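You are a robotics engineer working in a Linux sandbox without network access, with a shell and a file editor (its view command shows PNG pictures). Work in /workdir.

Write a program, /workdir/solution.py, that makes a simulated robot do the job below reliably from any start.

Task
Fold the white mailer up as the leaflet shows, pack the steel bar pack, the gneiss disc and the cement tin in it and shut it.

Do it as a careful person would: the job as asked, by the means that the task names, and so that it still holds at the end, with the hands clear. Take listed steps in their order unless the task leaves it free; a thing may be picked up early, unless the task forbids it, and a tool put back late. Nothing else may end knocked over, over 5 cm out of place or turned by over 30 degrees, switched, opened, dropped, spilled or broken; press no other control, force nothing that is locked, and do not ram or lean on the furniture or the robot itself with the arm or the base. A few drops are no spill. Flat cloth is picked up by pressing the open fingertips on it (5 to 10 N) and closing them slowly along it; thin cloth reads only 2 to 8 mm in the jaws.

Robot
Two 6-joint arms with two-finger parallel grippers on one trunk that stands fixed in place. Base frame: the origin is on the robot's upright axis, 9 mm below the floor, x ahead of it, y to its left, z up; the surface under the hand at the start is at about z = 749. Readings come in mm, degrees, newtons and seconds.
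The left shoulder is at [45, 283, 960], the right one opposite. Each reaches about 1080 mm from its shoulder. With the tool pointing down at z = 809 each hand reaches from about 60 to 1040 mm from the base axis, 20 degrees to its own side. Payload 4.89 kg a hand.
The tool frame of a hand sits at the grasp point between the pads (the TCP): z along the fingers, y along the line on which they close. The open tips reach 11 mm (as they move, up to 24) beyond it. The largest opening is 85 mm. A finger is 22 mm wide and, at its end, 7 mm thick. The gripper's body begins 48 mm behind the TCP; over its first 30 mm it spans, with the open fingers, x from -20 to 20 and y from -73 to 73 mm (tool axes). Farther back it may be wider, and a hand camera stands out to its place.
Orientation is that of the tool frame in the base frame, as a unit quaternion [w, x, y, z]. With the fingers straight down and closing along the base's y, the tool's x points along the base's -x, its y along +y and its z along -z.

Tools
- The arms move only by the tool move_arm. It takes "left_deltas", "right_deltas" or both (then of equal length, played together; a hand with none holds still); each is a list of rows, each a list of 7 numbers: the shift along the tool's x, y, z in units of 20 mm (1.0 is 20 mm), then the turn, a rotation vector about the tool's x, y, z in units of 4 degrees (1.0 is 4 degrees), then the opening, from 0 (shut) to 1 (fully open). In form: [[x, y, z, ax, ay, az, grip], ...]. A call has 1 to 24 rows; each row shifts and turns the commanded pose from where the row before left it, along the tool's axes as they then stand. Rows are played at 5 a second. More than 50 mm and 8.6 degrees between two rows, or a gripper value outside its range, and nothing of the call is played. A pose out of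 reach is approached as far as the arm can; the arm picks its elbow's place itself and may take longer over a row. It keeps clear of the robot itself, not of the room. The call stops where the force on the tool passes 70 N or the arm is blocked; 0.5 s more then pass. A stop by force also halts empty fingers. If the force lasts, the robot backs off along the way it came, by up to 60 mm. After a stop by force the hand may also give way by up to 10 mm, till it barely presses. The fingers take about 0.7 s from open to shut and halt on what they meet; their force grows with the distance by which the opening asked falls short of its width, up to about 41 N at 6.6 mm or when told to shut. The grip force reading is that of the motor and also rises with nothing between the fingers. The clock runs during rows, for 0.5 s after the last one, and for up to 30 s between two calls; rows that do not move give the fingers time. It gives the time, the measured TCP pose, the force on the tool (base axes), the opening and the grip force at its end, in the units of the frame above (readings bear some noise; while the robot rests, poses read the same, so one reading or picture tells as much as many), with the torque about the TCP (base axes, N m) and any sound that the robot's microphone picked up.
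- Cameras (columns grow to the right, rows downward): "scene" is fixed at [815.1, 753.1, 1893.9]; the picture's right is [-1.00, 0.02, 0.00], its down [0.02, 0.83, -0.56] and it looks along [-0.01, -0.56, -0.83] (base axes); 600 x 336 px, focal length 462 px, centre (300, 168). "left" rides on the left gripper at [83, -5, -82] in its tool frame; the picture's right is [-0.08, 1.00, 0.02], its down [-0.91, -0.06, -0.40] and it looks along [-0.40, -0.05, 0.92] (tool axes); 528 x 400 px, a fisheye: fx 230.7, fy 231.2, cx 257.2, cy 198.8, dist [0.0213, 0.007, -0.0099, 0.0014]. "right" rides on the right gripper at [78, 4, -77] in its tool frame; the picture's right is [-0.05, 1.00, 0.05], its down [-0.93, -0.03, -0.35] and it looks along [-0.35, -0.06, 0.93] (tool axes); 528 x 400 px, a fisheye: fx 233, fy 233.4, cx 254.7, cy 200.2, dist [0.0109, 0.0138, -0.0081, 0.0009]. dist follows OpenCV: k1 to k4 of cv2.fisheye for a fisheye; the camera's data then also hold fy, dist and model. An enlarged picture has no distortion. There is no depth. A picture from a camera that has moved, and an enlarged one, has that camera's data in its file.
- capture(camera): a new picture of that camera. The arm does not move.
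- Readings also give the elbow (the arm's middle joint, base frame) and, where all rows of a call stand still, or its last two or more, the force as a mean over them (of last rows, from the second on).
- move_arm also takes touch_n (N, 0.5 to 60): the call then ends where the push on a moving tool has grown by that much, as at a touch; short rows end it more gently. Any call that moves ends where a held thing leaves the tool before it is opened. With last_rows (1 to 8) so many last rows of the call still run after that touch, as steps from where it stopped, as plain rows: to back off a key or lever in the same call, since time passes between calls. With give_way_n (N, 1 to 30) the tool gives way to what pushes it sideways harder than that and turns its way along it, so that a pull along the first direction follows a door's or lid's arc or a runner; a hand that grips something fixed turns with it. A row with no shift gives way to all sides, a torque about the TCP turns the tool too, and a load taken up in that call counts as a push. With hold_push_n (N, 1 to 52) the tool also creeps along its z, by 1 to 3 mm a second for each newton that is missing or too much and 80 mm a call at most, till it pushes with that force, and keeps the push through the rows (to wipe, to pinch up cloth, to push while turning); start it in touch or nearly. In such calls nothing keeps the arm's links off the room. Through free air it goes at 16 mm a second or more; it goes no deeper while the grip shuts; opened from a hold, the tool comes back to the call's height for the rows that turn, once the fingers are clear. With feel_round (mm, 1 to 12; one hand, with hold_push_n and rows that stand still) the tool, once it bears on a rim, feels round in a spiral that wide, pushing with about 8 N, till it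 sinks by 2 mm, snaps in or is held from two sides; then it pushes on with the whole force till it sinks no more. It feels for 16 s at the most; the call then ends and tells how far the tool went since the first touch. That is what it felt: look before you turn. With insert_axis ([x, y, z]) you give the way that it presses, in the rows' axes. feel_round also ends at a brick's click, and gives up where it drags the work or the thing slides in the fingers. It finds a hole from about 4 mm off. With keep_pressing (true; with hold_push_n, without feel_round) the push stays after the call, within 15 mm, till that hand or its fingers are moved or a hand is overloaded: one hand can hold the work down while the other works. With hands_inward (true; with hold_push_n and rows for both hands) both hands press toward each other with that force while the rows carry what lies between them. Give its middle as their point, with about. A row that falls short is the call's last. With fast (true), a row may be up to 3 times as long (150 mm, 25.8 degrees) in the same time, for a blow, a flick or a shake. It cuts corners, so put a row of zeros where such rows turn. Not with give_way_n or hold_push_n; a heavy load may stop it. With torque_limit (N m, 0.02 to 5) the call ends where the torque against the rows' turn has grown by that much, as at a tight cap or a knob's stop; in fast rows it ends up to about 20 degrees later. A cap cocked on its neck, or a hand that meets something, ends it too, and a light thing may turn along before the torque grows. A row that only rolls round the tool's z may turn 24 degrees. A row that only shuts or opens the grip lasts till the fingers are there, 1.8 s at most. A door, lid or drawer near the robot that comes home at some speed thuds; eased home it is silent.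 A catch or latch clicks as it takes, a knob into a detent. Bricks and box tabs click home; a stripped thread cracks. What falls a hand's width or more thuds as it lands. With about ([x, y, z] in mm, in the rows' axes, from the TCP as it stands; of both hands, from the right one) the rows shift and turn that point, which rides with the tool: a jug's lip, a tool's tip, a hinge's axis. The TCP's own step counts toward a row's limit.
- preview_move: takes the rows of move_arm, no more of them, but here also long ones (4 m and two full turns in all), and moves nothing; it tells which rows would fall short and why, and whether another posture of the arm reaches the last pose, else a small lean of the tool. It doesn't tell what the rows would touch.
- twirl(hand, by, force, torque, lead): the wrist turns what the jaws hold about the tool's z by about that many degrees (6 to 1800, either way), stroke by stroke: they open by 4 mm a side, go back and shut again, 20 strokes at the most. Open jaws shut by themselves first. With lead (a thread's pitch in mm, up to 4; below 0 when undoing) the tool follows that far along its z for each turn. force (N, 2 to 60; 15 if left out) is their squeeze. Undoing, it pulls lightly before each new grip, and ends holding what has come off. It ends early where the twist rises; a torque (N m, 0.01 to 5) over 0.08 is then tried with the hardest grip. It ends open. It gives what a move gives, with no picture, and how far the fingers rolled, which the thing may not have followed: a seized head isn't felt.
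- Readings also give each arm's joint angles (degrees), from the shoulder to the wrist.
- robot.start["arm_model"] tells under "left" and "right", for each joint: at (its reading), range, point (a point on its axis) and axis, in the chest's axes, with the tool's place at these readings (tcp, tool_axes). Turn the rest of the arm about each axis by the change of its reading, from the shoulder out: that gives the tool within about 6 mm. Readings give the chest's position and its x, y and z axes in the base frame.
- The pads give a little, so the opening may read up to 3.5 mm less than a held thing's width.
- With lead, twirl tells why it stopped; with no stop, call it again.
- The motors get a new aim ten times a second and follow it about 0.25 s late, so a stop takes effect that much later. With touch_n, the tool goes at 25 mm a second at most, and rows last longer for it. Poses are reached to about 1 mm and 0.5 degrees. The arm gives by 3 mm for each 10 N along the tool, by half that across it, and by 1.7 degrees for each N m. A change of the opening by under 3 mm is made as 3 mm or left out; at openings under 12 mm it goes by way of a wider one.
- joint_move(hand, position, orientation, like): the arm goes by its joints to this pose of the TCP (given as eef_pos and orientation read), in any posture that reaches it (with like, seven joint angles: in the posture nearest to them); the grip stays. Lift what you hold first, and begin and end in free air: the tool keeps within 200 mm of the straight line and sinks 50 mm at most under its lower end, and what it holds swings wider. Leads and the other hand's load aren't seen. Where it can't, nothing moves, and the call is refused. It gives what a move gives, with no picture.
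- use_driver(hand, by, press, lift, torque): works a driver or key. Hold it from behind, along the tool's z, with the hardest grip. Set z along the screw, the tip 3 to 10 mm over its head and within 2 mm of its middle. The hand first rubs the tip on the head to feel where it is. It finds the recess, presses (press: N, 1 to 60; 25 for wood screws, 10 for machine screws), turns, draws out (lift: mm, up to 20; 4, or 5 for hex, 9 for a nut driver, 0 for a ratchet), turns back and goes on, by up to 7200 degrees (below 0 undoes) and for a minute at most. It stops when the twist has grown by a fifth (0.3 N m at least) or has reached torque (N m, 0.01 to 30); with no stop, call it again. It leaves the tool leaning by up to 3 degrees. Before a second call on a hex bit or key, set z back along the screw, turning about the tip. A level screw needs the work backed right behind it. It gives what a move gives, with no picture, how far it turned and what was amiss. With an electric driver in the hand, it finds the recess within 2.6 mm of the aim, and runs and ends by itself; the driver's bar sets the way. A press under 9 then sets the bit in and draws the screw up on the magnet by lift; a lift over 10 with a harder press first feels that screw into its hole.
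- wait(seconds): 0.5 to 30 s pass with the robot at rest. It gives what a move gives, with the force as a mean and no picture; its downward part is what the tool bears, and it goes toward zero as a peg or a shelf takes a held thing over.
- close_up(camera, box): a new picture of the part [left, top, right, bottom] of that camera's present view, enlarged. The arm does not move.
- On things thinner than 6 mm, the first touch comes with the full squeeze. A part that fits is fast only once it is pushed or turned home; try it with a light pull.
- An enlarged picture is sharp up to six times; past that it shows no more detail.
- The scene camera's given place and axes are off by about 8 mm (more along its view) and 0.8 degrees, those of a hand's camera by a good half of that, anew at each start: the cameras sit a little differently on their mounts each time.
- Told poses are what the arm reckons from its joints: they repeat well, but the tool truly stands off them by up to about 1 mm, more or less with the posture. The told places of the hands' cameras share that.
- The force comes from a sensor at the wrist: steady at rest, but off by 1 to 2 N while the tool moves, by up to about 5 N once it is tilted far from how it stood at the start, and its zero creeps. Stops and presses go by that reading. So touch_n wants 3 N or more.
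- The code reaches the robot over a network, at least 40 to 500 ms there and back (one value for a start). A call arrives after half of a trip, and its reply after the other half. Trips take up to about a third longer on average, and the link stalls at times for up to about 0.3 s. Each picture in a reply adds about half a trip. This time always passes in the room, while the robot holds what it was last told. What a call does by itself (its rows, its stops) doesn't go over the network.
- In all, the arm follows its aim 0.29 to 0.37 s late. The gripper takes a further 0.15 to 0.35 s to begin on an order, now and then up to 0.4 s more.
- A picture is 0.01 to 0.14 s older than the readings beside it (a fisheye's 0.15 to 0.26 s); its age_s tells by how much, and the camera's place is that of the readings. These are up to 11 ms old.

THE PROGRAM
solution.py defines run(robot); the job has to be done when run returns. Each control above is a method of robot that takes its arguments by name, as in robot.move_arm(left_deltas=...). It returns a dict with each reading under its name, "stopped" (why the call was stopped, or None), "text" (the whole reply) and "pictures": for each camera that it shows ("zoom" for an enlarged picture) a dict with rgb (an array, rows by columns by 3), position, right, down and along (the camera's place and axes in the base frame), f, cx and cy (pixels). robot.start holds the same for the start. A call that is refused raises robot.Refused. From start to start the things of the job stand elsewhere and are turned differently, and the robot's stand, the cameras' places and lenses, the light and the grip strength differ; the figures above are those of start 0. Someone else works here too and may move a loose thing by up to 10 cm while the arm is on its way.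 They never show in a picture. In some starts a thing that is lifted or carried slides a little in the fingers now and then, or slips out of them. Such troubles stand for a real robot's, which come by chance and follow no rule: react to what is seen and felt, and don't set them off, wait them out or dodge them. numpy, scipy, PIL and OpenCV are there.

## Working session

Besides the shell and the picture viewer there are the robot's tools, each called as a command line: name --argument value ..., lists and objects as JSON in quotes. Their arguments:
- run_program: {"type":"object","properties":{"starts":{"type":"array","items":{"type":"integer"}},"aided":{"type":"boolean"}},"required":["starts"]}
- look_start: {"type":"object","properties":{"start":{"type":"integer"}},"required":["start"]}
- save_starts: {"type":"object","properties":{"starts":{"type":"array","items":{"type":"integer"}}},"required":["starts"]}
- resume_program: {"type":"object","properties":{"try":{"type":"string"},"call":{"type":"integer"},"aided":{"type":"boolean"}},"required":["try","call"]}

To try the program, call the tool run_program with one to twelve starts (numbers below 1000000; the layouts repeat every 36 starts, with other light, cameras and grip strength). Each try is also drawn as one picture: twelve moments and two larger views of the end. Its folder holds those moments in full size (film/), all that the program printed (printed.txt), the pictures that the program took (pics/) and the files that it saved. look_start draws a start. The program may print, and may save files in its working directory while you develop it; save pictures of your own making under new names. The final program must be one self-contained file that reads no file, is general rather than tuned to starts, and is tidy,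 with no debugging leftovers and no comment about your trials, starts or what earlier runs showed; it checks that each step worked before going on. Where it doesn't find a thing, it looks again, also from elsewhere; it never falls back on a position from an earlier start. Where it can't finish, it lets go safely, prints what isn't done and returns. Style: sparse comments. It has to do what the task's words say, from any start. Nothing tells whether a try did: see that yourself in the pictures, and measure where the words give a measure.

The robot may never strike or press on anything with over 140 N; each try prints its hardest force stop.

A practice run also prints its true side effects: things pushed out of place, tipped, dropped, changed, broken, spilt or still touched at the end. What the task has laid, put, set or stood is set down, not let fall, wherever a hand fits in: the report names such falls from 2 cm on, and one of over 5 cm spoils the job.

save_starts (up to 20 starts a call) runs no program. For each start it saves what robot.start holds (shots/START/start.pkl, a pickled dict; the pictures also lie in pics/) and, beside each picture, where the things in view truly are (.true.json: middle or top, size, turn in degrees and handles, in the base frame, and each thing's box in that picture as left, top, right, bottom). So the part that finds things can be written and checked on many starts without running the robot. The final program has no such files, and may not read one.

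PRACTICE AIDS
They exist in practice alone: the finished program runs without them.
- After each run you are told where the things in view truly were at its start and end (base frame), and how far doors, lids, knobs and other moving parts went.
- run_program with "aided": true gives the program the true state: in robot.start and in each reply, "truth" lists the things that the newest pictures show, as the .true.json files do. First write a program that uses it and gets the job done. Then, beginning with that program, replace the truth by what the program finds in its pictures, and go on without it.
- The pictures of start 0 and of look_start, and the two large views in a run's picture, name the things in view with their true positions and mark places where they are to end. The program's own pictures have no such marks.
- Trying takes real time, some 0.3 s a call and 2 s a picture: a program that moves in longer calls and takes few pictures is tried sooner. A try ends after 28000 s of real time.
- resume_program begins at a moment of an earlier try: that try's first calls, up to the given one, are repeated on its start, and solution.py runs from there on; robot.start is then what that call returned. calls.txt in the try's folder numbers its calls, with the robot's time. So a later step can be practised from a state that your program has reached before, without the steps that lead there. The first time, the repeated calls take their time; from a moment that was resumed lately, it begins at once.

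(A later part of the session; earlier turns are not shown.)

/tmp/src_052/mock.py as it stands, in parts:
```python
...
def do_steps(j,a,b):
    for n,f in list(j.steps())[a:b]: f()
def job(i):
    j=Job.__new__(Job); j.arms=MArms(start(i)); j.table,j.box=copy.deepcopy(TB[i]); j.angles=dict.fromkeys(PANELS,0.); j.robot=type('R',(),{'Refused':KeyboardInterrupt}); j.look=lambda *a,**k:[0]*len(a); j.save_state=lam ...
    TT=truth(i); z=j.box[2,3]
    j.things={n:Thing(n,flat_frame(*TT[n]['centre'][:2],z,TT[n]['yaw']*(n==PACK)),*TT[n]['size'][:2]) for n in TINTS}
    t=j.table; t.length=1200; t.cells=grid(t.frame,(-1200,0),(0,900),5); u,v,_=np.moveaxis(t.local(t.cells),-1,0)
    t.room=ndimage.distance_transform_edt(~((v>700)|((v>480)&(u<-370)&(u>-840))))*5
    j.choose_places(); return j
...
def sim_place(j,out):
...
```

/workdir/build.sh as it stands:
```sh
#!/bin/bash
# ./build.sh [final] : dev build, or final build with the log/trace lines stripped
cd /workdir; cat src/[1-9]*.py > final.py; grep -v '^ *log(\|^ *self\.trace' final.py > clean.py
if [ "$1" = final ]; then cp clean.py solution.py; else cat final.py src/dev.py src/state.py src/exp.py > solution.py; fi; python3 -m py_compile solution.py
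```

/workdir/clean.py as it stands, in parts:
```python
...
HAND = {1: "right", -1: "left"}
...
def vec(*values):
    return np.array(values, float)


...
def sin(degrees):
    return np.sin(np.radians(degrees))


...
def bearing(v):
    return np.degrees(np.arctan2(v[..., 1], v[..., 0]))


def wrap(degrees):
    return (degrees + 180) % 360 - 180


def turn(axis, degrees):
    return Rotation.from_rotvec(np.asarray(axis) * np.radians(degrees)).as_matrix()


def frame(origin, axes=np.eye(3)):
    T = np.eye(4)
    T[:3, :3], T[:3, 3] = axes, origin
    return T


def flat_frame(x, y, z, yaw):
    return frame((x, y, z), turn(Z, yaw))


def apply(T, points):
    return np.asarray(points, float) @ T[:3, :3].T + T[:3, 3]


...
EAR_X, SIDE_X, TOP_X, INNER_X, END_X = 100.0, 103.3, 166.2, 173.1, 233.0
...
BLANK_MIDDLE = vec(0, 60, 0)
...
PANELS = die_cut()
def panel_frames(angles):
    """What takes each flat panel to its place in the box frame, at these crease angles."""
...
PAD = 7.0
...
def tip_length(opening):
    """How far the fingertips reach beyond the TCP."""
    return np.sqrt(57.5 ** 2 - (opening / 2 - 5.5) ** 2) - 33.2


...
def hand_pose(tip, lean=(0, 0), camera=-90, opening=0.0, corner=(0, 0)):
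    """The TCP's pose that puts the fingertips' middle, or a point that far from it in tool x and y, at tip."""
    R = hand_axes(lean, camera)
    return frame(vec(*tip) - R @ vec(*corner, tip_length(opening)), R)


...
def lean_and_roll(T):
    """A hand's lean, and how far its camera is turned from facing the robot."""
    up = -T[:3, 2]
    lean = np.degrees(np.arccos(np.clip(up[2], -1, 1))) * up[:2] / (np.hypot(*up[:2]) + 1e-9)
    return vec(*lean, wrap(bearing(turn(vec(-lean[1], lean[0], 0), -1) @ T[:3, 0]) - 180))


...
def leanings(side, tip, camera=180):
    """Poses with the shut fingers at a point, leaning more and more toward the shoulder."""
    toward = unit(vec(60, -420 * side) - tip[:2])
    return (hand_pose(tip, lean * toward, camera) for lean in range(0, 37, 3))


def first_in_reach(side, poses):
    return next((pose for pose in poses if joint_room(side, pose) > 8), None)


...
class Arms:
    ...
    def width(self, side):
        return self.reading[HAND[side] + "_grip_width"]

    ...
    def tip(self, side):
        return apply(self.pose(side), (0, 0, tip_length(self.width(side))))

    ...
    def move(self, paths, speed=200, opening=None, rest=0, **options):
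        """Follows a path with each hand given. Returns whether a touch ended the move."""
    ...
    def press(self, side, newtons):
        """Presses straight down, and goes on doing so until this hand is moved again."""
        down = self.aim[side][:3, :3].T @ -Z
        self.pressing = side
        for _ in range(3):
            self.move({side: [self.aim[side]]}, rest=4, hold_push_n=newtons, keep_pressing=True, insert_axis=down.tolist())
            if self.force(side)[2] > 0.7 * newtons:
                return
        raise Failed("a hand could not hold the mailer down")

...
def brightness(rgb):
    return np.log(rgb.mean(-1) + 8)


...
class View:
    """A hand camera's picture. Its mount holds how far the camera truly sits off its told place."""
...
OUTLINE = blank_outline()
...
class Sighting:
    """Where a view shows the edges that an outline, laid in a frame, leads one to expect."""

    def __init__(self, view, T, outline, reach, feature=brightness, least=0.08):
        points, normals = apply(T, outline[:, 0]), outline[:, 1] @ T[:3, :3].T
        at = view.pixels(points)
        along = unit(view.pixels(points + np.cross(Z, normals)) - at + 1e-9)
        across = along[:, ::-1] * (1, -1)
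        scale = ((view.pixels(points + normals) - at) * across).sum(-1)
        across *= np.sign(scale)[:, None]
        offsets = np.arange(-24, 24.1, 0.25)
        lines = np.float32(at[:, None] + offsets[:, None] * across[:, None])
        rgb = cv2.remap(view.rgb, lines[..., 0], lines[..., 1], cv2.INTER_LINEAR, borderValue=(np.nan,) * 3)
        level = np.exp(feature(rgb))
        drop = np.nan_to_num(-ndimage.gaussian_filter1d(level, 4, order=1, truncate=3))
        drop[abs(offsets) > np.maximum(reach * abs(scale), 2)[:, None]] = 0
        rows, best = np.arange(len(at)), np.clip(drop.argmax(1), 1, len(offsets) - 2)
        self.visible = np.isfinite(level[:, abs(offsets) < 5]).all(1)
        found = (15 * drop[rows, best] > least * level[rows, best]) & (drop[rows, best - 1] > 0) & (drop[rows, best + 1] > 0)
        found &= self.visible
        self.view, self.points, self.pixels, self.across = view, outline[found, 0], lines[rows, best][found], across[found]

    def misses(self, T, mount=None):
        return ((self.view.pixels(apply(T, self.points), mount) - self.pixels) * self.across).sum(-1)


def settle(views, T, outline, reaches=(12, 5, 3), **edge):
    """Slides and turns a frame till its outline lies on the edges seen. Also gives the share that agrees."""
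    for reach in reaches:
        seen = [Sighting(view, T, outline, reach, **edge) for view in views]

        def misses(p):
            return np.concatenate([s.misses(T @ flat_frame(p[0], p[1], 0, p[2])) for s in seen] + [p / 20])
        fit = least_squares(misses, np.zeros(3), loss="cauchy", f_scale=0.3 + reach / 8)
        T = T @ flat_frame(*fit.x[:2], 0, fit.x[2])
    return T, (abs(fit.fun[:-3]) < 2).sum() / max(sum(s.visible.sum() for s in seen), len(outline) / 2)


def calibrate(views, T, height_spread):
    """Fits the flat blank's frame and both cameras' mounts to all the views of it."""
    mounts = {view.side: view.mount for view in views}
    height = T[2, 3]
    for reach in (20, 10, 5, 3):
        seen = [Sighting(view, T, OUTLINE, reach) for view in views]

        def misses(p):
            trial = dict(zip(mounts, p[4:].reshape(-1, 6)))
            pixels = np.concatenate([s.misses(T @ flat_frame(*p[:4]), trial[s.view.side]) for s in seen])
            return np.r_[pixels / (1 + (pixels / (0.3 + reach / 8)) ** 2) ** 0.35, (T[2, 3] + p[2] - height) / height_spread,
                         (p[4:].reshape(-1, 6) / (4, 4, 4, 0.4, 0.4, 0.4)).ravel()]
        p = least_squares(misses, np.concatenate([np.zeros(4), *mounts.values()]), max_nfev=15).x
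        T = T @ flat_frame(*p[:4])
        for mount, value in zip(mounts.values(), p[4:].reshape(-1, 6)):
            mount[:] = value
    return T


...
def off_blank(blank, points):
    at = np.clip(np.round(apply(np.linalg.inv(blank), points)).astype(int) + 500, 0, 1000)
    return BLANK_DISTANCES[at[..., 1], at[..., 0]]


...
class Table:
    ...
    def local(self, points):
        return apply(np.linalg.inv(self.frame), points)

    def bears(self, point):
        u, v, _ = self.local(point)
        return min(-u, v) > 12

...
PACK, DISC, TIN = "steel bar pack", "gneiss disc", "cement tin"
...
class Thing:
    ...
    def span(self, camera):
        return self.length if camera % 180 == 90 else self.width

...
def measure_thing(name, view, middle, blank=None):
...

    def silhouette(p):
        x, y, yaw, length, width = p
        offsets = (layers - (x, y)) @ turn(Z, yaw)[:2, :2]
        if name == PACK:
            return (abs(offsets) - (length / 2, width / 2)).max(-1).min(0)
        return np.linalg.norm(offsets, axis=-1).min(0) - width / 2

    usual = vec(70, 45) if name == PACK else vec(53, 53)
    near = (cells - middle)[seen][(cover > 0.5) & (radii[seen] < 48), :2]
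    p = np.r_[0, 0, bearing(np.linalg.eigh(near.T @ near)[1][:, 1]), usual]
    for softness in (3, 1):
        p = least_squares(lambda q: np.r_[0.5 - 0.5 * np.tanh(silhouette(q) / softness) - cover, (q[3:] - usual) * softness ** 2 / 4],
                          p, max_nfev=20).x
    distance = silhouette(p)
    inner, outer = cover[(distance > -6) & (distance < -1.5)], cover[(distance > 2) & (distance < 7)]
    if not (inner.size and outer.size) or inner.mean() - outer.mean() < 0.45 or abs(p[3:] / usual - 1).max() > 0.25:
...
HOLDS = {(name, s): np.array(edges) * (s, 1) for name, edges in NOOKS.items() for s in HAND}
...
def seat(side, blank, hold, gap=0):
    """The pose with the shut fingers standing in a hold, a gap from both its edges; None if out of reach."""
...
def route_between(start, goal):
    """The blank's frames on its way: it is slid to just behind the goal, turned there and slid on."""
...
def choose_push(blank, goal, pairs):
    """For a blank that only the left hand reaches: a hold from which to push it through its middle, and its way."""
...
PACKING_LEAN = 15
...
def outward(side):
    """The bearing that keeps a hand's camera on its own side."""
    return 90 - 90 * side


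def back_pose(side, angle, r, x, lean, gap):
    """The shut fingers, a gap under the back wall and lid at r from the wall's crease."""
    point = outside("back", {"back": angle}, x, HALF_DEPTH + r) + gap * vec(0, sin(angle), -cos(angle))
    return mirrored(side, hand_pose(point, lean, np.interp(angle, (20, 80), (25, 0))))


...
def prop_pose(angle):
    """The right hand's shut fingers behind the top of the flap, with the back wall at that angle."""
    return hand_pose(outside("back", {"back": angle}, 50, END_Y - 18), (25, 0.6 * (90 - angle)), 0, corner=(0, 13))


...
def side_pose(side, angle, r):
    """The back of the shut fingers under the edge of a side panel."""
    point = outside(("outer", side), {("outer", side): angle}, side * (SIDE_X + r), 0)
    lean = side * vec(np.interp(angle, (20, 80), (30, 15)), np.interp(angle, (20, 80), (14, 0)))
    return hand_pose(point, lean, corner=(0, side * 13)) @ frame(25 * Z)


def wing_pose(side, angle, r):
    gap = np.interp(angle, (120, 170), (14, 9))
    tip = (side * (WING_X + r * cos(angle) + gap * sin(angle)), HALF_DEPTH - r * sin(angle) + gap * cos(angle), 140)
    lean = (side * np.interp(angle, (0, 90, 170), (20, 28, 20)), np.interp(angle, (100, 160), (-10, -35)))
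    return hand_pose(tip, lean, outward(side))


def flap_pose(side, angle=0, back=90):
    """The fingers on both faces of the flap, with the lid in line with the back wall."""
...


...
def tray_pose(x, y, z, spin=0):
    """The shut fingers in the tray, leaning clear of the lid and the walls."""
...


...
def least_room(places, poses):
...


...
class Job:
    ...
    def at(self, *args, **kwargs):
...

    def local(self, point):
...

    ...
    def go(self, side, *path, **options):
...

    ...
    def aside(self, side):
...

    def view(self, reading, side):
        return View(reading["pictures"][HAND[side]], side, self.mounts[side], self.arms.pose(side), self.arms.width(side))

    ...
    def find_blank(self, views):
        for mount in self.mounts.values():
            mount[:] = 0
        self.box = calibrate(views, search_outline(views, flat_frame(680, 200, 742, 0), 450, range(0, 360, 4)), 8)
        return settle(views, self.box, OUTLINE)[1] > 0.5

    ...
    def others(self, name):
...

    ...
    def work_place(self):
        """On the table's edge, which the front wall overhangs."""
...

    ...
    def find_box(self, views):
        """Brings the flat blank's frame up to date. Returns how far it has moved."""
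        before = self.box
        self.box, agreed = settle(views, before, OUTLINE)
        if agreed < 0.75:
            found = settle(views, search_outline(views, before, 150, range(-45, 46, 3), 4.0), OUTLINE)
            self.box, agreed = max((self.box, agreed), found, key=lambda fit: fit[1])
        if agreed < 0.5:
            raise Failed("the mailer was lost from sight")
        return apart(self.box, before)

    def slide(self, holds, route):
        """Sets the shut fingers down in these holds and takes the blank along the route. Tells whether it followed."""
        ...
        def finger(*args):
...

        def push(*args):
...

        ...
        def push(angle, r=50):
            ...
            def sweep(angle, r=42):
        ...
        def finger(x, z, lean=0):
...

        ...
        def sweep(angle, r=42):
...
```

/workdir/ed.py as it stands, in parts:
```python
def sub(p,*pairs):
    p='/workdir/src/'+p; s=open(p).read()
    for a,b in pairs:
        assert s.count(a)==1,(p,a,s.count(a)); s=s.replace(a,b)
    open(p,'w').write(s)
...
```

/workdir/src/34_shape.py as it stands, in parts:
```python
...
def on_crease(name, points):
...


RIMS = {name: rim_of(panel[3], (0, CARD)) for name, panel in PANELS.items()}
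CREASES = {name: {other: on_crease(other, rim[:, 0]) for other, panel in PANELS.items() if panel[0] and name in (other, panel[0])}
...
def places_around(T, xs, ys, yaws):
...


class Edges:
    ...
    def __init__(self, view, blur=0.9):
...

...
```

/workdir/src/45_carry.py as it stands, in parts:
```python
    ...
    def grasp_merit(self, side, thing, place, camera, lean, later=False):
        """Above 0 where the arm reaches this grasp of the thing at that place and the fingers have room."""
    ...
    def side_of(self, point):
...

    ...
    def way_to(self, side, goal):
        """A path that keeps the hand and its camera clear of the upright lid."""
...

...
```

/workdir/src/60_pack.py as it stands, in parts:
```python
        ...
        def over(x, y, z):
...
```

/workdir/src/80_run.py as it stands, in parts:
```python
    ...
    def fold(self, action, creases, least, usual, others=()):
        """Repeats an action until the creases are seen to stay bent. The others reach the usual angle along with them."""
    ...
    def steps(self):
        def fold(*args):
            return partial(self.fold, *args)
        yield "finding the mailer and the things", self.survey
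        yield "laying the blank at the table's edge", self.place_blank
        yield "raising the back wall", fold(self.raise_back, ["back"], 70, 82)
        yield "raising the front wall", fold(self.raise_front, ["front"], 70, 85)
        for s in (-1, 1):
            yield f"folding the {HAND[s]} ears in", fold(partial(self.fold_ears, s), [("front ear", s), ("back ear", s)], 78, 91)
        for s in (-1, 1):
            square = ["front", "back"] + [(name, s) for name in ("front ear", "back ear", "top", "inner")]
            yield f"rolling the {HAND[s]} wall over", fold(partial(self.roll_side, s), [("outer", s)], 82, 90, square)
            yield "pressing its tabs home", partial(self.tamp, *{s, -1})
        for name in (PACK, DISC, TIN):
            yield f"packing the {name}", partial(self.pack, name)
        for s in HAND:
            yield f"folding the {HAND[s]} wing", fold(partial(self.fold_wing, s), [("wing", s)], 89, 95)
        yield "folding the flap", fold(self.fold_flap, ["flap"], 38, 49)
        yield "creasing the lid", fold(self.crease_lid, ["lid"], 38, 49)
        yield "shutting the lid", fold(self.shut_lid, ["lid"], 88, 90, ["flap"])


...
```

```bash
cd /workdir && cat > /tmp/sig.py <<'E'
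import sys,hashlib; sys.path[:0]=['/workdir/src']
from mock import *
for i in (0,2,12,27,29):
    j=job(i); out=[]; sim_place(j,out); do_steps(j,2,99)
    print(i,len(j.arms.rec),'%.4f'%sum(P[h].sum() for _,_,P,_ in j.arms.rec for h in HAND))
E
./build.sh; python3 /tmp/sig.py > /tmp/sig0.txt; cat /tmp/sig0.txt; cp -r src /tmp/src_prewrap
cat > /tmp/wrap.txt <<'E'
@20_arms.py:42
    """Mirrored to a left arm and seen from its shoulder: the wrist's centre, its link's way and the arm's heading."""
@20_arms.py:62
    """About how many degrees the arm keeps from its limits, singular postures, mounting plate and other shoulder."""
@20_arms.py:74
    rooms = [elbow - 15, 160 - elbow, 112 - shoulder, 273 - pitch, swing - 10, 175 - roll, plate / 2, other / 3]
    return np.minimum.reduce(rooms)
@20_arms.py:137
            costs += [np.linalg.norm(step[:, :3], axis=1) * 5 / speed,
                      (np.linalg.norm(step[:, 3:5], axis=1) + abs(step[:, 5])) / 8,
@20_arms.py:198
            self.move({side: [self.aim[side]]}, rest=4, hold_push_n=newtons, keep_pressing=True, insert_axis=down)
@30_eyes.py:35
    return [np.concatenate([np.multiply(part, (x, y, 1)) for x in (-1, 0, 1)])
            for part in (pad, links) for y in (-1, 1)]
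@30_eyes.py:133
        peaked = (drop[rows, best - 1] > 0) & (drop[rows, best + 1] > 0)
@30_eyes.py:134
        found = self.visible & peaked & (15 * drop[rows, best] > least * level[rows, best])
@30_eyes.py:135
        self.view, self.points = view, outline[found, 0]
        self.pixels, self.across = lines[rows, best][found], across[found]
@30_eyes.py:163
            return np.r_[pixels / (1 + (pixels / (0.3 + reach / 8)) ** 2) ** 0.35,
                         (T[2, 3] + p[2] - height) / height_spread,
@32_table.py:41
        """The strength, distance and bearing of the nearest strong border that has the table at this bearing."""
@32_table.py:182
        p = least_squares(misses, p, max_nfev=20, args=(softness,)).x
@32_table.py:183
@34_shape.py:24
CREASES = {name: {other: on_crease(other, rim[:, 0]) for other, (parent, *_) in PANELS.items()
                  if parent and name in (other, parent)}
@34_shape.py:26
PANEL_MASKS = {name: mask_of(panel[3]) for name, panel in PANELS.items()}
@34_shape.py:27
@34_shape.py:62
        slopes = [np.gradient(layer, axis=axis) for axis in (1, 0) for layer in layers]
        self.view, self.slopes = view, np.float32(np.stack(slopes, -1) * blur)
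@34_shape.py:71
        across = np.linalg.norm(slope[..., :2] * dy - slope[..., 2:] * dx, axis=-1)
        along = np.linalg.norm(slope[..., :2] * dx + slope[..., 2:] * dy, axis=-1)
@34_shape.py:123
    xs, ys = (np.arange(thing.width / 2 - wall, wall - thing.width / 2) for wall in (96, 61))
    places = places_around(floor, xs, ys, [-90])
@38_slide.py:14
TOP_HOLD = vec([(106, 0), (0.7, 0.7)], [(106, 0), (0.7, -0.7)])
HOLDS |= {("top", a): TOP_HOLD @ turn(Z, -a)[:2, :2] + (BLANK_MIDDLE[:2], (0, 0)) for a in range(0, 360, 45)}
@38_slide.py:15
@38_slide.py:17
IN_NOOKS = [(("wing", 1), ("wing", -1))]
IN_NOOKS += [(("front", s), (other, -s)) for other in ("wing", "flap", "back") for s in HAND]
@38_slide.py:18
FINGERTIP = vec(*itertools.product(range(-11, 12), np.linspace(-PAD, PAD, 15), (0, -1.5, -3)))
@38_slide.py:29
        x, y = np.linalg.solve(normals, edges - (foot @ normals.T).min(0))
        pose[:3, 3] = apply(blank, (x, y, height - tip[:, 2].min()))
@38_slide.py:45
    stations = np.c_[[apply(first, BLANK_MIDDLE), turning, turning, BLANK_MIDDLE - 2 * Y], (yaw, yaw, 0, 0)]
@38_slide.py:56
        standing = all(pose is not None and table.bears(apply(pose, tip_length(0) * Z)) for pose in poses)
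        return standing and left[1, 3] - right[1, 3] > 110
@39_poses.py:64
    flat = np.linalg.inv(panel_frames({"back": 90})["flap"]) @ upright
    return panel_frames({"back": back, "flap": angle})["flap"] @ flat
@39_poses.py:81
    lean = (10, np.interp(angle, (0, 40), (12, 0)))
    return hand_pose(point, lean, 0, corner=(0, np.interp(angle, (20, 60), (12, PAD))))
@39_poses.py:98
    return least_room(places, [(side, back_pose(side, 114, 52, 0, (0, 30), 7)),
                               (side, back_pose(side, 16, 230, 110, (53, 16), 25)),
@39_poses.py:110
    walls = [np.maximum(room(1, places), room(-1, places)) for room in (back_room, front_room)]
    return np.min([least_room(places, ears), *walls], axis=0)
@39_poses.py:117
    gaps = [np.linalg.norm(np.maximum(abs(centres - middle) - half, 0), axis=-1) - radii for middle, half in blocks]
    return np.min(gaps, axis=(0, -1))
@39_poses.py:122
    balls = vec((0, 35, 5, 12), (0, -35, 5, 12), (0, 50, -50, 25), (0, -50, -50, 25),
                (83, 0, -82, 28), (-8, 0, -100, 48), (0, 0, -180, 45))
@39_poses.py:134
    poses = [(1, flap_pose(1, 88)), (1, prop_pose(60)), (-1, tray_pose(70, 4, 9))]
@39_poses.py:135
    poses += [(s, pose) for s in HAND
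              for pose in (side_pose(s, 14, 150), wing_pose(s, -14, 85), flap_pose(s) @ frame(-55 * Z), flap_pose(s))]
@40_job.py:43
        picture = reading["pictures"][HAND[side]]
        return View(picture, side, self.mounts[side], self.arms.pose(side), self.arms.width(side))
@40_job.py:55
        poses = (pose for point in np.linspace(tip, home, 8) for pose in leanings(side, point, camera))
        return first_in_reach(side, poses)
@40_job.py:111
        gaps = [np.linalg.norm(cells - thing.middle, axis=1) - 40 for thing in self.things.values()]
        room = np.minimum.reduce([off_blank(self.box, cells), *gaps])
@40_job.py:112
        way = np.linalg.norm(self.table.local(cells) - (-200, 150, 0), axis=1)
        spot = cells[np.argmax(np.minimum(room, 90) - way / 10)]
@40_job.py:128
        shifts = np.array([flat_frame(x, y + SIDE_X * sin(yaw), 0, yaw)
                           for x in np.arange(-100, min(101, -170 - self.station), 10)
@40_job.py:152
        zones += [off_blank(blank, points) - min(2 * i, 25) for i, blank in enumerate(route_between(self.box, goal))]
        return np.minimum.reduce(zones)
@40_job.py:188
            return {s: [frame((height + level[s]) * Z) @ seat(s, T, holds[s], gap) for T in blanks] for s in holds}
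@40_job.py:214
        for x, y, lean, cameras in ((150, 130, -16, {1: 35, -1: 185}), (170, 50, -6, {1: -90, -1: -90})):
@40_job.py:215
            poses = {s: [self.at((s * x, y, 170), (s * 3, lean), cameras[s])] for s in HAND}
@40_job.py:238
            if count > min(3, len(route) - 1):
                followed = self.slide(holds, route[:count])
            else:
                followed = self.slide(*choose_push(self.box, self.work_place(), pairs))
@45_carry.py:10
        gaps = [np.linalg.norm(fingers - other.middle, axis=1).min() - other.length / 2 - 12
                for other in self.others(thing.name)]
@45_carry.py:18
        awkward = abs(lean) / 30 + abs(lean_and_roll(pose)[2]) / 120 + (thing.span(camera) - thing.width) / 10
        return merit / (1 + awkward)
@45_carry.py:25
        lengthwise = thing.length < 75 and len(leans) > 1
        cameras = range(0, 360, 15 if thing.name != PACK else 90 if lengthwise else 180)
        nearer = self.side_of(thing.middle)
@45_carry.py:26
        options = [(side == nearer, self.grasp_merit(side, thing, thing.place, camera, lean), side, camera, lean)
@45_carry.py:43
        side, cameras = self.side_of(place[:3, 3]), range(0, 360, 180 if thing.name == PACK else 45)
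@45_carry.py:44
        return max(self.grasp_merit(side, thing, place, camera, PACKING_LEAN, later=True) for camera in cameras) > 3
@50_fold.py:30
        self.go(side, push(120, 52, 0, (0, 25), 7), finger((10, 100, 70), (5, 32), 0),
@50_fold.py:31
                finger((90, 160, 110), (15, 22), 0), finger((240, 150, 170), (15, 10), -45), self.aside(side))
@50_fold.py:37
        tips = (side * 72, -3, 110), (side * 35, y, 28), (side * 35, y, 6)
        self.go(side, *[self.at(tip, (side * lean, 0), corner=(0, -side * PAD)) for tip in tips], opening=0)
@50_fold.py:36
@50_fold.py:54
        clear = self.at((side * 60, -130, 110), (0, -15), outward(side))
        self.go(side, push(110, 52), push(75, 62), clear, self.aside(side))
@50_fold.py:67
            clear = self.at((side * 190, 0, 110), (side * 25, 0))
            self.go(side, sweep(110), sweep(75), frame(25 * Z) @ sweep(55, 65), clear)
@50_fold.py:138
        """Squeezes the doubled wall and rocks the hand inward, which drags the tabs down into their slots."""
@50_fold.py:147
                    corner = (0, -side * (5 + 18 * sin(lean)))
                    pad_top = self.at((side * 104, 0, 58), (-side * lean, -3), opening=10, corner=corner)
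@60_pack.py:33
        """The left hand's shut fingers push a thing sideways to its berth, while the right hand holds the mailer."""
@60_pack.py:40
            x, y = np.clip(middle - way * (thing.width / 2 + 13 + gap), (-74, -40), (74, 28))
            return self.box @ tray_pose(x, y, z, spin)
@60_pack.py:69
        approach = self.way_to(side, over(side * 250, -10, 30))
        self.go(side, *approach, over(side * 175, -10, 78), over(x, -10, 78), over(x, y, 55))
@80_run.py:9
            ranges = {}
            if creases is not None:
                ranges = {name: shape[name] + vec(-12, 13) for name in loose} | dict.fromkeys(creases, (-12, 121))
@80_run.py:61
        """Repeats an action until the creases are seen to stay bent. The others bend along with them."""
@80_run.py:85
            ears = [("front ear", s), ("back ear", s)]
            yield f"folding the {HAND[s]} ears in", fold(partial(self.fold_ears, s), ears, 78, 91)
E
python3 - <<'E'
import sys,re; sys.path.insert(0,'/workdir')
from ed import *
F={}
for b in re.split(r'(?m)^@',open('/tmp/wrap.txt').read())[1:]:
    h,t=b.split('\n',1); f,n=h.split(':'); L=F.setdefault(f,open('/workdir/src/'+f).read().splitlines(True))
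    if len(L[int(n)-1])<=121: print(h,L[int(n)-1].strip()[:70])
    L[int(n)-1]=t
for f,L in F.items(): open('/workdir/src/'+f,'w').write(''.join(L))
sub('20_arms.py',("down = self.aim[side][:3, :3].T @ -Z","down = (-self.aim[side][2, :3]).tolist()"))
sub('32_table.py',('''    usual = vec(70, 45) if''','''    def misses(p, softness):
        return np.r_[0.5 - 0.5 * np.tanh(silhouette(p) / softness) - cover, (p[3:] - usual) * softness ** 2 / 4]

    usual = vec(70, 45) if'''))
sub('34_shape.py',('''RIMS = {''','''def mask_of(outline):
    return cv2.fillPoly(np.zeros((1300, 1300), np.uint8), [np.int32(np.round(np.multiply(outline, 2))) + 650], 1) > 0


RIMS = {'''))
sub('30_eyes.py',("def __init__(self, view, T, outline, reach, feature=brightness, least=0.08):\n        points, normals = apply(T, outline[:, 0]), outline[:, 1]","def __init__(self, view, T, reach):\n        points, normals = apply(T, OUTLINE[:, 0]), OUTLINE[:, 1]"),
("the edges that an outline, laid in a frame, leads one to expect","the edges of a blank that lies about in this frame"),("np.exp(feature(rgb))","np.exp(brightness(rgb))"),("> least * level","> 0.08 * level"),("outline[found, 0]","OUTLINE[found, 0]"),
("def settle(views, T, outline, reaches=(12, 5, 3), **edge):","def settle(views, T):"),("a frame till its outline","the blank's frame till its outline"),("    for reach in reaches:\n        seen = [Sighting(view, T, outline, reach, **edge)","    for reach in (12, 5, 3):\n        seen = [Sighting(view, T, reach)"),("len(outline) / 2","len(OUTLINE) / 2"),("Sighting(view, T, OUTLINE, reach)","Sighting(view, T, reach)"))
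sub('40_job.py',("settle(views, self.box, OUTLINE)","settle(views, self.box)"),("settle(views, before, OUTLINE)","settle(views, before)"),("4.0), OUTLINE)","4.0))"))
E
./build.sh; grep -n "settle(\|Sighting(" clean.py; awk 'length>120' clean.py; python3 /tmp/sig.py | diff - /tmp/sig0.txt && echo same; python3 /tmp/c.py | head -4; python3 /tmp/d.py; python3 /tmp/a.py
```

```text
0 300 5834081.0640
2 295 5671359.5631
12 298 5373944.5411
27 295 5343307.3824
29 289 5252659.0395
30_eyes.py:134 found &= self.visible
32_table.py:183 p, max_nfev=20).x
34_shape.py:27 for name, panel in PANELS.items()}
38_slide.py:15 for a in range(0, 360, 45)}
39_poses.py:134 poses = [(1, flap_pose(1, 88)), (1, prop_pose(60)), (-1, tray_pose(70,
40_job.py:214 for x, y, lean, camera in ((150, 130, -16, 35), (170, 50, -6, -90)):
45_carry.py:43 cameras = range(0, 360, 180 if thing.name == PACK else 45)
50_fold.py:31 finger((240, 150, 170), (15, 10), -45), self.aside(side))
50_fold.py:36 hold = dict(lean=(side * lean, 0), corner=(0, -side * PAD))
472:def settle(views, T):
475:        seen = [Sighting(view, T, reach) for view in views]
489:        seen = [Sighting(view, T, reach) for view in views]
1127:        return settle(views, self.box)[1] > 0.5
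1237:        self.box, agreed = settle(views, before)
1239:            found = settle(views, search_outline(views, before, 150, range(-45, 46, 3), 4.0))
same
0 0 [5 -0.2 -0.2] [5 0.6 -0.1] [5 2.3 -0.0] 0 1 2 [50, 59]
12 0 [-2 -4.6 -0.2] [-2 -0.9 -0.1] [-2 0.6 -0.0] 1 2 1 [76, 52]
2 0 [-0 0.8 0.0] [-0 2.6 0.1] [-0 1.1 0.1] 1 1 1 [85, 43]
27 0 [-5 -1.1 0.4] [-5 -2.1 0.2] 1 1 1 [85]
92 1 35.1 57
92 -1 9.1 36
-3 1 17.1 52
-3 -1 9.4 36
. 1: -2 -15 -1 0; . . . . . . . . . . . . . . . . . . . . . . . . 26: -33 -23 -2 0; . . . . . . 33: 3 -15 -1 0; . . . . . 200: -5 -19 -1 0; . . . . . . . . . . . . . . . .
```

```bash
cd /workdir && ./build.sh final && cp solution.py /tmp/sol_053.py && cp -r src /tmp/src_053
```

```text
(no output)
```

run_program --starts '[136,118,121,123,109,137,122,143,115,142,108,114]'

```text
start 136: the program ran to its end; ended at 913 s after 407 calls; force stops 0; side effects: none; picture: runs/053_start136/film.png
truly, at the start (base frame, mm): white mailer middle [575.0, 359.0, 746.0], turned -77.0 degrees; steel bar pack middle [441.0, 152.0, 753.0], turned -17.0 degrees; white mailer inside top [579.0, 360.0, 748.0], turned -77.0 degrees; gneiss disc middle [688.0, 728.0, 754.0], turned -51.0 degrees; cement tin middle [524.0, 82.0, 754.0], turned -164.0 degrees; white mailer left front ear middle [458.0, 464.0, 746.0], turned to -0.0 degrees (shut 90.0, open 0.0); white mailer left wall top middle [538.0, 525.0, 746.0], turned to 0.0 degrees (shut 90.0, open 0.0); white mailer left outer wall middle [546.0, 491.0, 746.0], turned to 0.0 degrees (shut 90.0, open 0.0); white mailer left inner wall middle [531.0, 558.0, 746.0], turned to 0.0 degrees (shut 90.0, open 0.0); white mailer right inner wall middle [619.0, 160.0, 746.0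], turned to 0.0 degrees (shut 90.0, open 0.0); white mailer right wall top middle [612.0, 193.0, 746.0], turned to 0.0 degrees (shut 90.0, open 0.0); white mailer front wall middle [484.0, 339.0, 746.0], turned to 0.0 degrees (shut 90.0, open 0.0); white mailer right front ear middle [513.0, 215.0, 746.0], turned to -0.0 degrees (shut 90.0, open 0.0); white mailer right outer wall middle [604.0, 227.0, 746.0], turned to 0.0 degrees (shut 90.0, open 0.0); white mailer left back ear middle [637.0, 503.0, 746.0], turned to 0.0 degrees (shut 90.0, open 0.0); white mailer right back ear middle [692.0, 255.0, 746.0], turned to 0.0 degrees (shut 90.0, open 0.0)
truly, at the end (base frame, mm): white mailer right wall top middle [461.0, 36.0, 810.0], turned to 83.3 degrees (shut 90.0, open 0.0); white mailer left wall top middle [475.0, 236.0, 809.0], turned to 86.2 degrees (shut 90.0, open 0.0); white mailer right outer wall middle [461.0, 33.0, 778.0], turned to 89.6 degrees (shut 90.0, open 0.0); white mailer left outer wall middle [476.0, 239.0, 778.0], turned to 89.6 degrees (shut 90.0, open 0.0); white mailer right inner wall middle [461.0, 40.0, 779.0], turned to 96.0 degrees (shut 90.0, open 0.0); white mailer right lid wing middle [462.0, 46.0, 783.0], turned to 93.0 degrees (shut 90.0, open 0.0); white mailer left inner wall middle [475.0, 232.0, 779.0], turned to 93.1 degrees (shut 90.0, open 0.0); white mailer left lid wing middle [475.0, 226.0, 784.0], turned to 94.8 degrees (shut 90.0, open 0.0); white mailer lid middle [468.0, 136.0, 807.0], turned to 91.1 degrees (shut 90.0, open 0.0); white mailer front wall middle [406.0, 141.0, 777.0], turned to 89.2 degrees (shut 90.0, open 0.0)
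truly, parts that move: white mailer left front ear turns from 90 (shut) to 0 (open) degrees: -0 at the start, -18 to 159.8 on the way, 89.5 at the end; white mailer left wall top turns from 90 (shut) to 0 (open) degrees: 0 at the start, 0 to 95.6 on the way, 86.2 at the end; white mailer left outer wall turns from 90 (shut) to 0 (open) degrees: 0 at the start, 0 to 90.5 on the way, 89.6 at the end; white mailer left inner wall turns from 90 (shut) to 0 (open) degrees: 0 at the start, 0 to 119.2 on the way, 93.1 at the end; white mailer right inner wall turns from 90 (shut) to 0 (open) degrees: 0 at the start, 0 to 120.2 on the way, 96 at the end; white mailer right wall top turns from 90 (shut) to 0 (open) degrees: 0 at the start, 0 to 99.2 on the way, 83.3 at the end; white mailer front wall turns from 90 (shut) to 0 (open) degrees: 0 at the start, -4.1 to 142.9 on the way, 89.2 at the end; white mailer right front ear turns from 90 (shut) to 0 (open) degrees: -0 at the start, -18 to 159.2 on the way, 89.5 at the end
The mailer is folded, packed and shut.

start 118: the program ran to its end; ended at 841 s after 369 calls; force stops 0; side effects: none; picture: runs/053_start118/film.png
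truly, at the start (base frame, mm): white mailer middle [690.0, 232.0, 732.0], turned -124.0 degrees; steel bar pack middle [900.0, 571.0, 739.0], turned 2.0 degrees; white mailer inside top [693.0, 230.0, 733.0], turned -124.0 degrees; gneiss disc middle [496.0, 38.0, 740.0], turned -83.0 degrees; cement tin middle [450.0, -85.0, 740.0], turned -152.0 degrees; white mailer right inner wall middle [574.0, 63.0, 732.0], turned to 0.0 degrees (shut 90.0, open 0.0); white mailer right wall top middle [594.0, 92.0, 732.0], turned to 0.0 degrees (shut 90.0, open 0.0); white mailer right outer wall middle [613.0, 120.0, 732.0], turned to 0.0 degrees (shut 90.0, open 0.0); white mailer right back ear middle [693.0, 75.0, 732.0], turned to 0.0 degrees (shut 90.0, open 0.0); white mailer right front ear middle [542.0, 179.0, 732.0], turned to -0.0 degrees (shut 90.0, open 0.0); white mailer right lid wing middle [777.0, 32.0, 732.0], turned to 0.0 degrees (shut 90.0, open 0.0); white mailer front wall middle [613.0, 284.0, 732.0], turned to 0.0 degrees (shut 90.0, open 0.0); white mailer left front ear middle [686.0, 389.0, 732.0], turned to -0.0 degrees (shut 90.0, open 0.0); white mailer back wall middle [767.0, 179.0, 732.0], turned to -0.0 degrees (shut 90.0, open 0.0); white mailer left outer wall middle [766.0, 343.0, 732.0], turned to 0.0 degrees (shut 90.0, open 0.0); white mailer lid middle [842.0, 127.0, 732.0], turned to -0.0 degrees (shut 90.0, open 0.0)
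truly, at the end (base frame, mm): white mailer right wall top middle [590.0, 87.0, 795.0], turned to 89.7 degrees (shut 90.0, open 0.0); white mailer left wall top middle [658.0, 276.0, 795.0], turned to 84.1 degrees (shut 90.0, open 0.0); white mailer right outer wall middle [589.0, 84.0, 763.0], turned to 89.6 degrees (shut 90.0, open 0.0); white mailer left outer wall middle [659.0, 279.0, 763.0], turned to 89.6 degrees (shut 90.0, open 0.0); white mailer right inner wall middle [591.0, 91.0, 764.0], turned to 89.7 degrees (shut 90.0, open 0.0); white mailer right lid wing middle [593.0, 97.0, 769.0], turned to 94.3 degrees (shut 90.0, open 0.0); white mailer left inner wall middle [656.0, 272.0, 764.0], turned to 95.2 degrees (shut 90.0, open 0.0); white mailer left lid wing middle [654.0, 267.0, 769.0], turned to 94.5 degrees (shut 90.0, open 0.0); white mailer lid middle [624.0, 182.0, 792.0], turned to 91.0 degrees (shut 90.0, open 0.0); white mailer front wall middle [565.0, 203.0, 763.0], turned to 89.2 degrees (shut 90.0, open 0.0)
truly, parts that move: white mailer right inner wall turns from 90 (shut) to 0 (open) degrees: 0 at the start, 0 to 119.7 on the way, 89.7 at the end; white mailer right wall top turns from 90 (shut) to 0 (open) degrees: 0 at the start, 0 to 99 on the way, 89.7 at the end; white mailer right outer wall turns from 90 (shut) to 0 (open) degrees: 0 at the start, 0 to 90.4 on the way, 89.6 at the end; white mailer right back ear turns from 90 (shut) to 0 (open) degrees: 0 at the start, -14.9 to 152.5 on the way, 89.6 at the end; white mailer right front ear turns from 90 (shut) to 0 (open) degrees: -0 at the start, -14.6 to 164.1 on the way, 89.5 at the end; white mailer right lid wing turns from 90 (shut) to 0 (open) degrees: 0 at the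 start, 0 to 160.4 on the way, 94.3 at the end; white mailer front wall turns from 90 (shut) to 0 (open) degrees: 0 at the start, -4.2 to 141.9 on the way, 89.2 at the end; white mailer left front ear turns from 90 (shut) to 0 (open) degrees: -0 at the start, -14.6 to 160.5 on the way, 89.5 at the end
The mailer is folded, packed and shut.

start 121: the program ran to its end; ended at 801 s after 395 calls; force stops 0; side effects: none; picture: runs/053_start121/film.png
truly, at the start (base frame, mm): white mailer middle [672.0, 128.0, 733.0], turned -131.0 degrees; steel bar pack middle [661.0, -218.0, 740.0], turned 83.0 degrees; white mailer inside top [675.0, 125.0, 735.0], turned -131.0 degrees; gneiss disc middle [947.0, 349.0, 741.0], turned -24.0 degrees; cement tin middle [491.0, -156.0, 741.0], turned 58.0 degrees; white mailer right inner wall middle [539.0, -28.0, 733.0], turned to 0.0 degrees (shut 90.0, open 0.0); white mailer right back ear middle [659.0, -29.0, 733.0], turned to 0.0 degrees (shut 90.0, open 0.0); white mailer right wall top middle [562.0, -2.0, 733.0], turned to 0.0 degrees (shut 90.0, open 0.0); white mailer right lid wing middle [738.0, -81.0, 733.0], turned to 0.0 degrees (shut 90.0, open 0.0); white mailer left front ear middle [685.0, 284.0, 733.0], turned to -0.0 degrees (shut 90.0, open 0.0); white mailer right outer wall middle [584.0, 25.0, 733.0], turned to 0.0 degrees (shut 90.0, open 0.0); white mailer front wall middle [601.0, 188.0, 733.0], turned to 0.0 degrees (shut 90.0, open 0.0); white mailer left outer wall middle [760.0, 230.0, 733.0], turned to 0.0 degrees (shut 90.0, open 0.0); white mailer right front ear middle [519.0, 90.0, 733.0], turned to -0.0 degrees (shut 90.0, open 0.0); white mailer left wall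 top middle [782.0, 257.0, 733.0], turned to 0.0 degrees (shut 90.0, open 0.0); white mailer left inner wall middle [805.0, 283.0, 733.0], turned to 0.0 degrees (shut 90.0, open 0.0)
truly, at the end (base frame, mm): white mailer left wall top middle [709.0, 221.0, 796.0], turned to 87.4 degrees (shut 90.0, open 0.0); white mailer right wall top middle [627.0, 38.0, 796.0], turned to 89.3 degrees (shut 90.0, open 0.0); white mailer left outer wall middle [710.0, 224.0, 765.0], turned to 89.6 degrees (shut 90.0, open 0.0); white mailer right outer wall middle [625.0, 35.0, 765.0], turned to 89.6 degrees (shut 90.0, open 0.0); white mailer left lid wing middle [705.0, 212.0, 770.0], turned to 93.3 degrees (shut 90.0, open 0.0); white mailer left inner wall middle [707.0, 217.0, 766.0], turned to 91.9 degrees (shut 90.0, open 0.0); white mailer right inner wall middle [628.0, 42.0, 765.0], turned to 90.0 degrees (shut 90.0, open 0.0); white mailer right lid wing middle [631.0, 47.0, 771.0], turned to 95.4 degrees (shut 90.0, open 0.0); white mailer lid middle [668.0, 129.0, 794.0], turned to 91.0 degrees (shut 90.0, open 0.0); white mailer front wall middle [611.0, 155.0, 764.0], turned to 89.2 degrees (shut 90.0, open 0.0)
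truly, parts that move: white mailer right inner wall turns from 90 (shut) to 0 (open) degrees: 0 at the start, 0 to 119.6 on the way, 90 at the end; white mailer right back ear turns from 90 (shut) to 0 (open) degrees: 0 at the start, -14.3 to 152.5 on the way, 89.6 at the end; white mailer right wall top turns from 90 (shut) to 0 (open) degrees: 0 at the start, 0 to 99.2 on the way, 89.3 at the end; white mailer right lid wing turns from 90 (shut) to 0 (open) degrees: 0 at the start, 0 to 162 on the way, 95.4 at the end; white mailer left front ear turns from 90 (shut) to 0 (open) degrees: -0 at the start, -14.7 to 162.6 on the way, 89.5 at the end; white mailer right outer wall turns from 90 (shut) to 0 (open) degrees: 0 at the start, 0 to 90.4 on the way, 89.6 at the end; white mailer front wall turns from 90 (shut) to 0 (open) degrees: 0 at the start, -4.5 to 141.9 on the way, 89.2 at the end; white mailer left outer wall turns from 90 (shut) to 0 (open) degrees: 0 at the start, 0 to 90.5 on the way, 89.6 at the end
The mailer is folded, packed and shut.

start 123: the program ran to its end; ended at 843 s after 378 calls; force stops 0; side effects: none; picture: runs/053_start123/film.png
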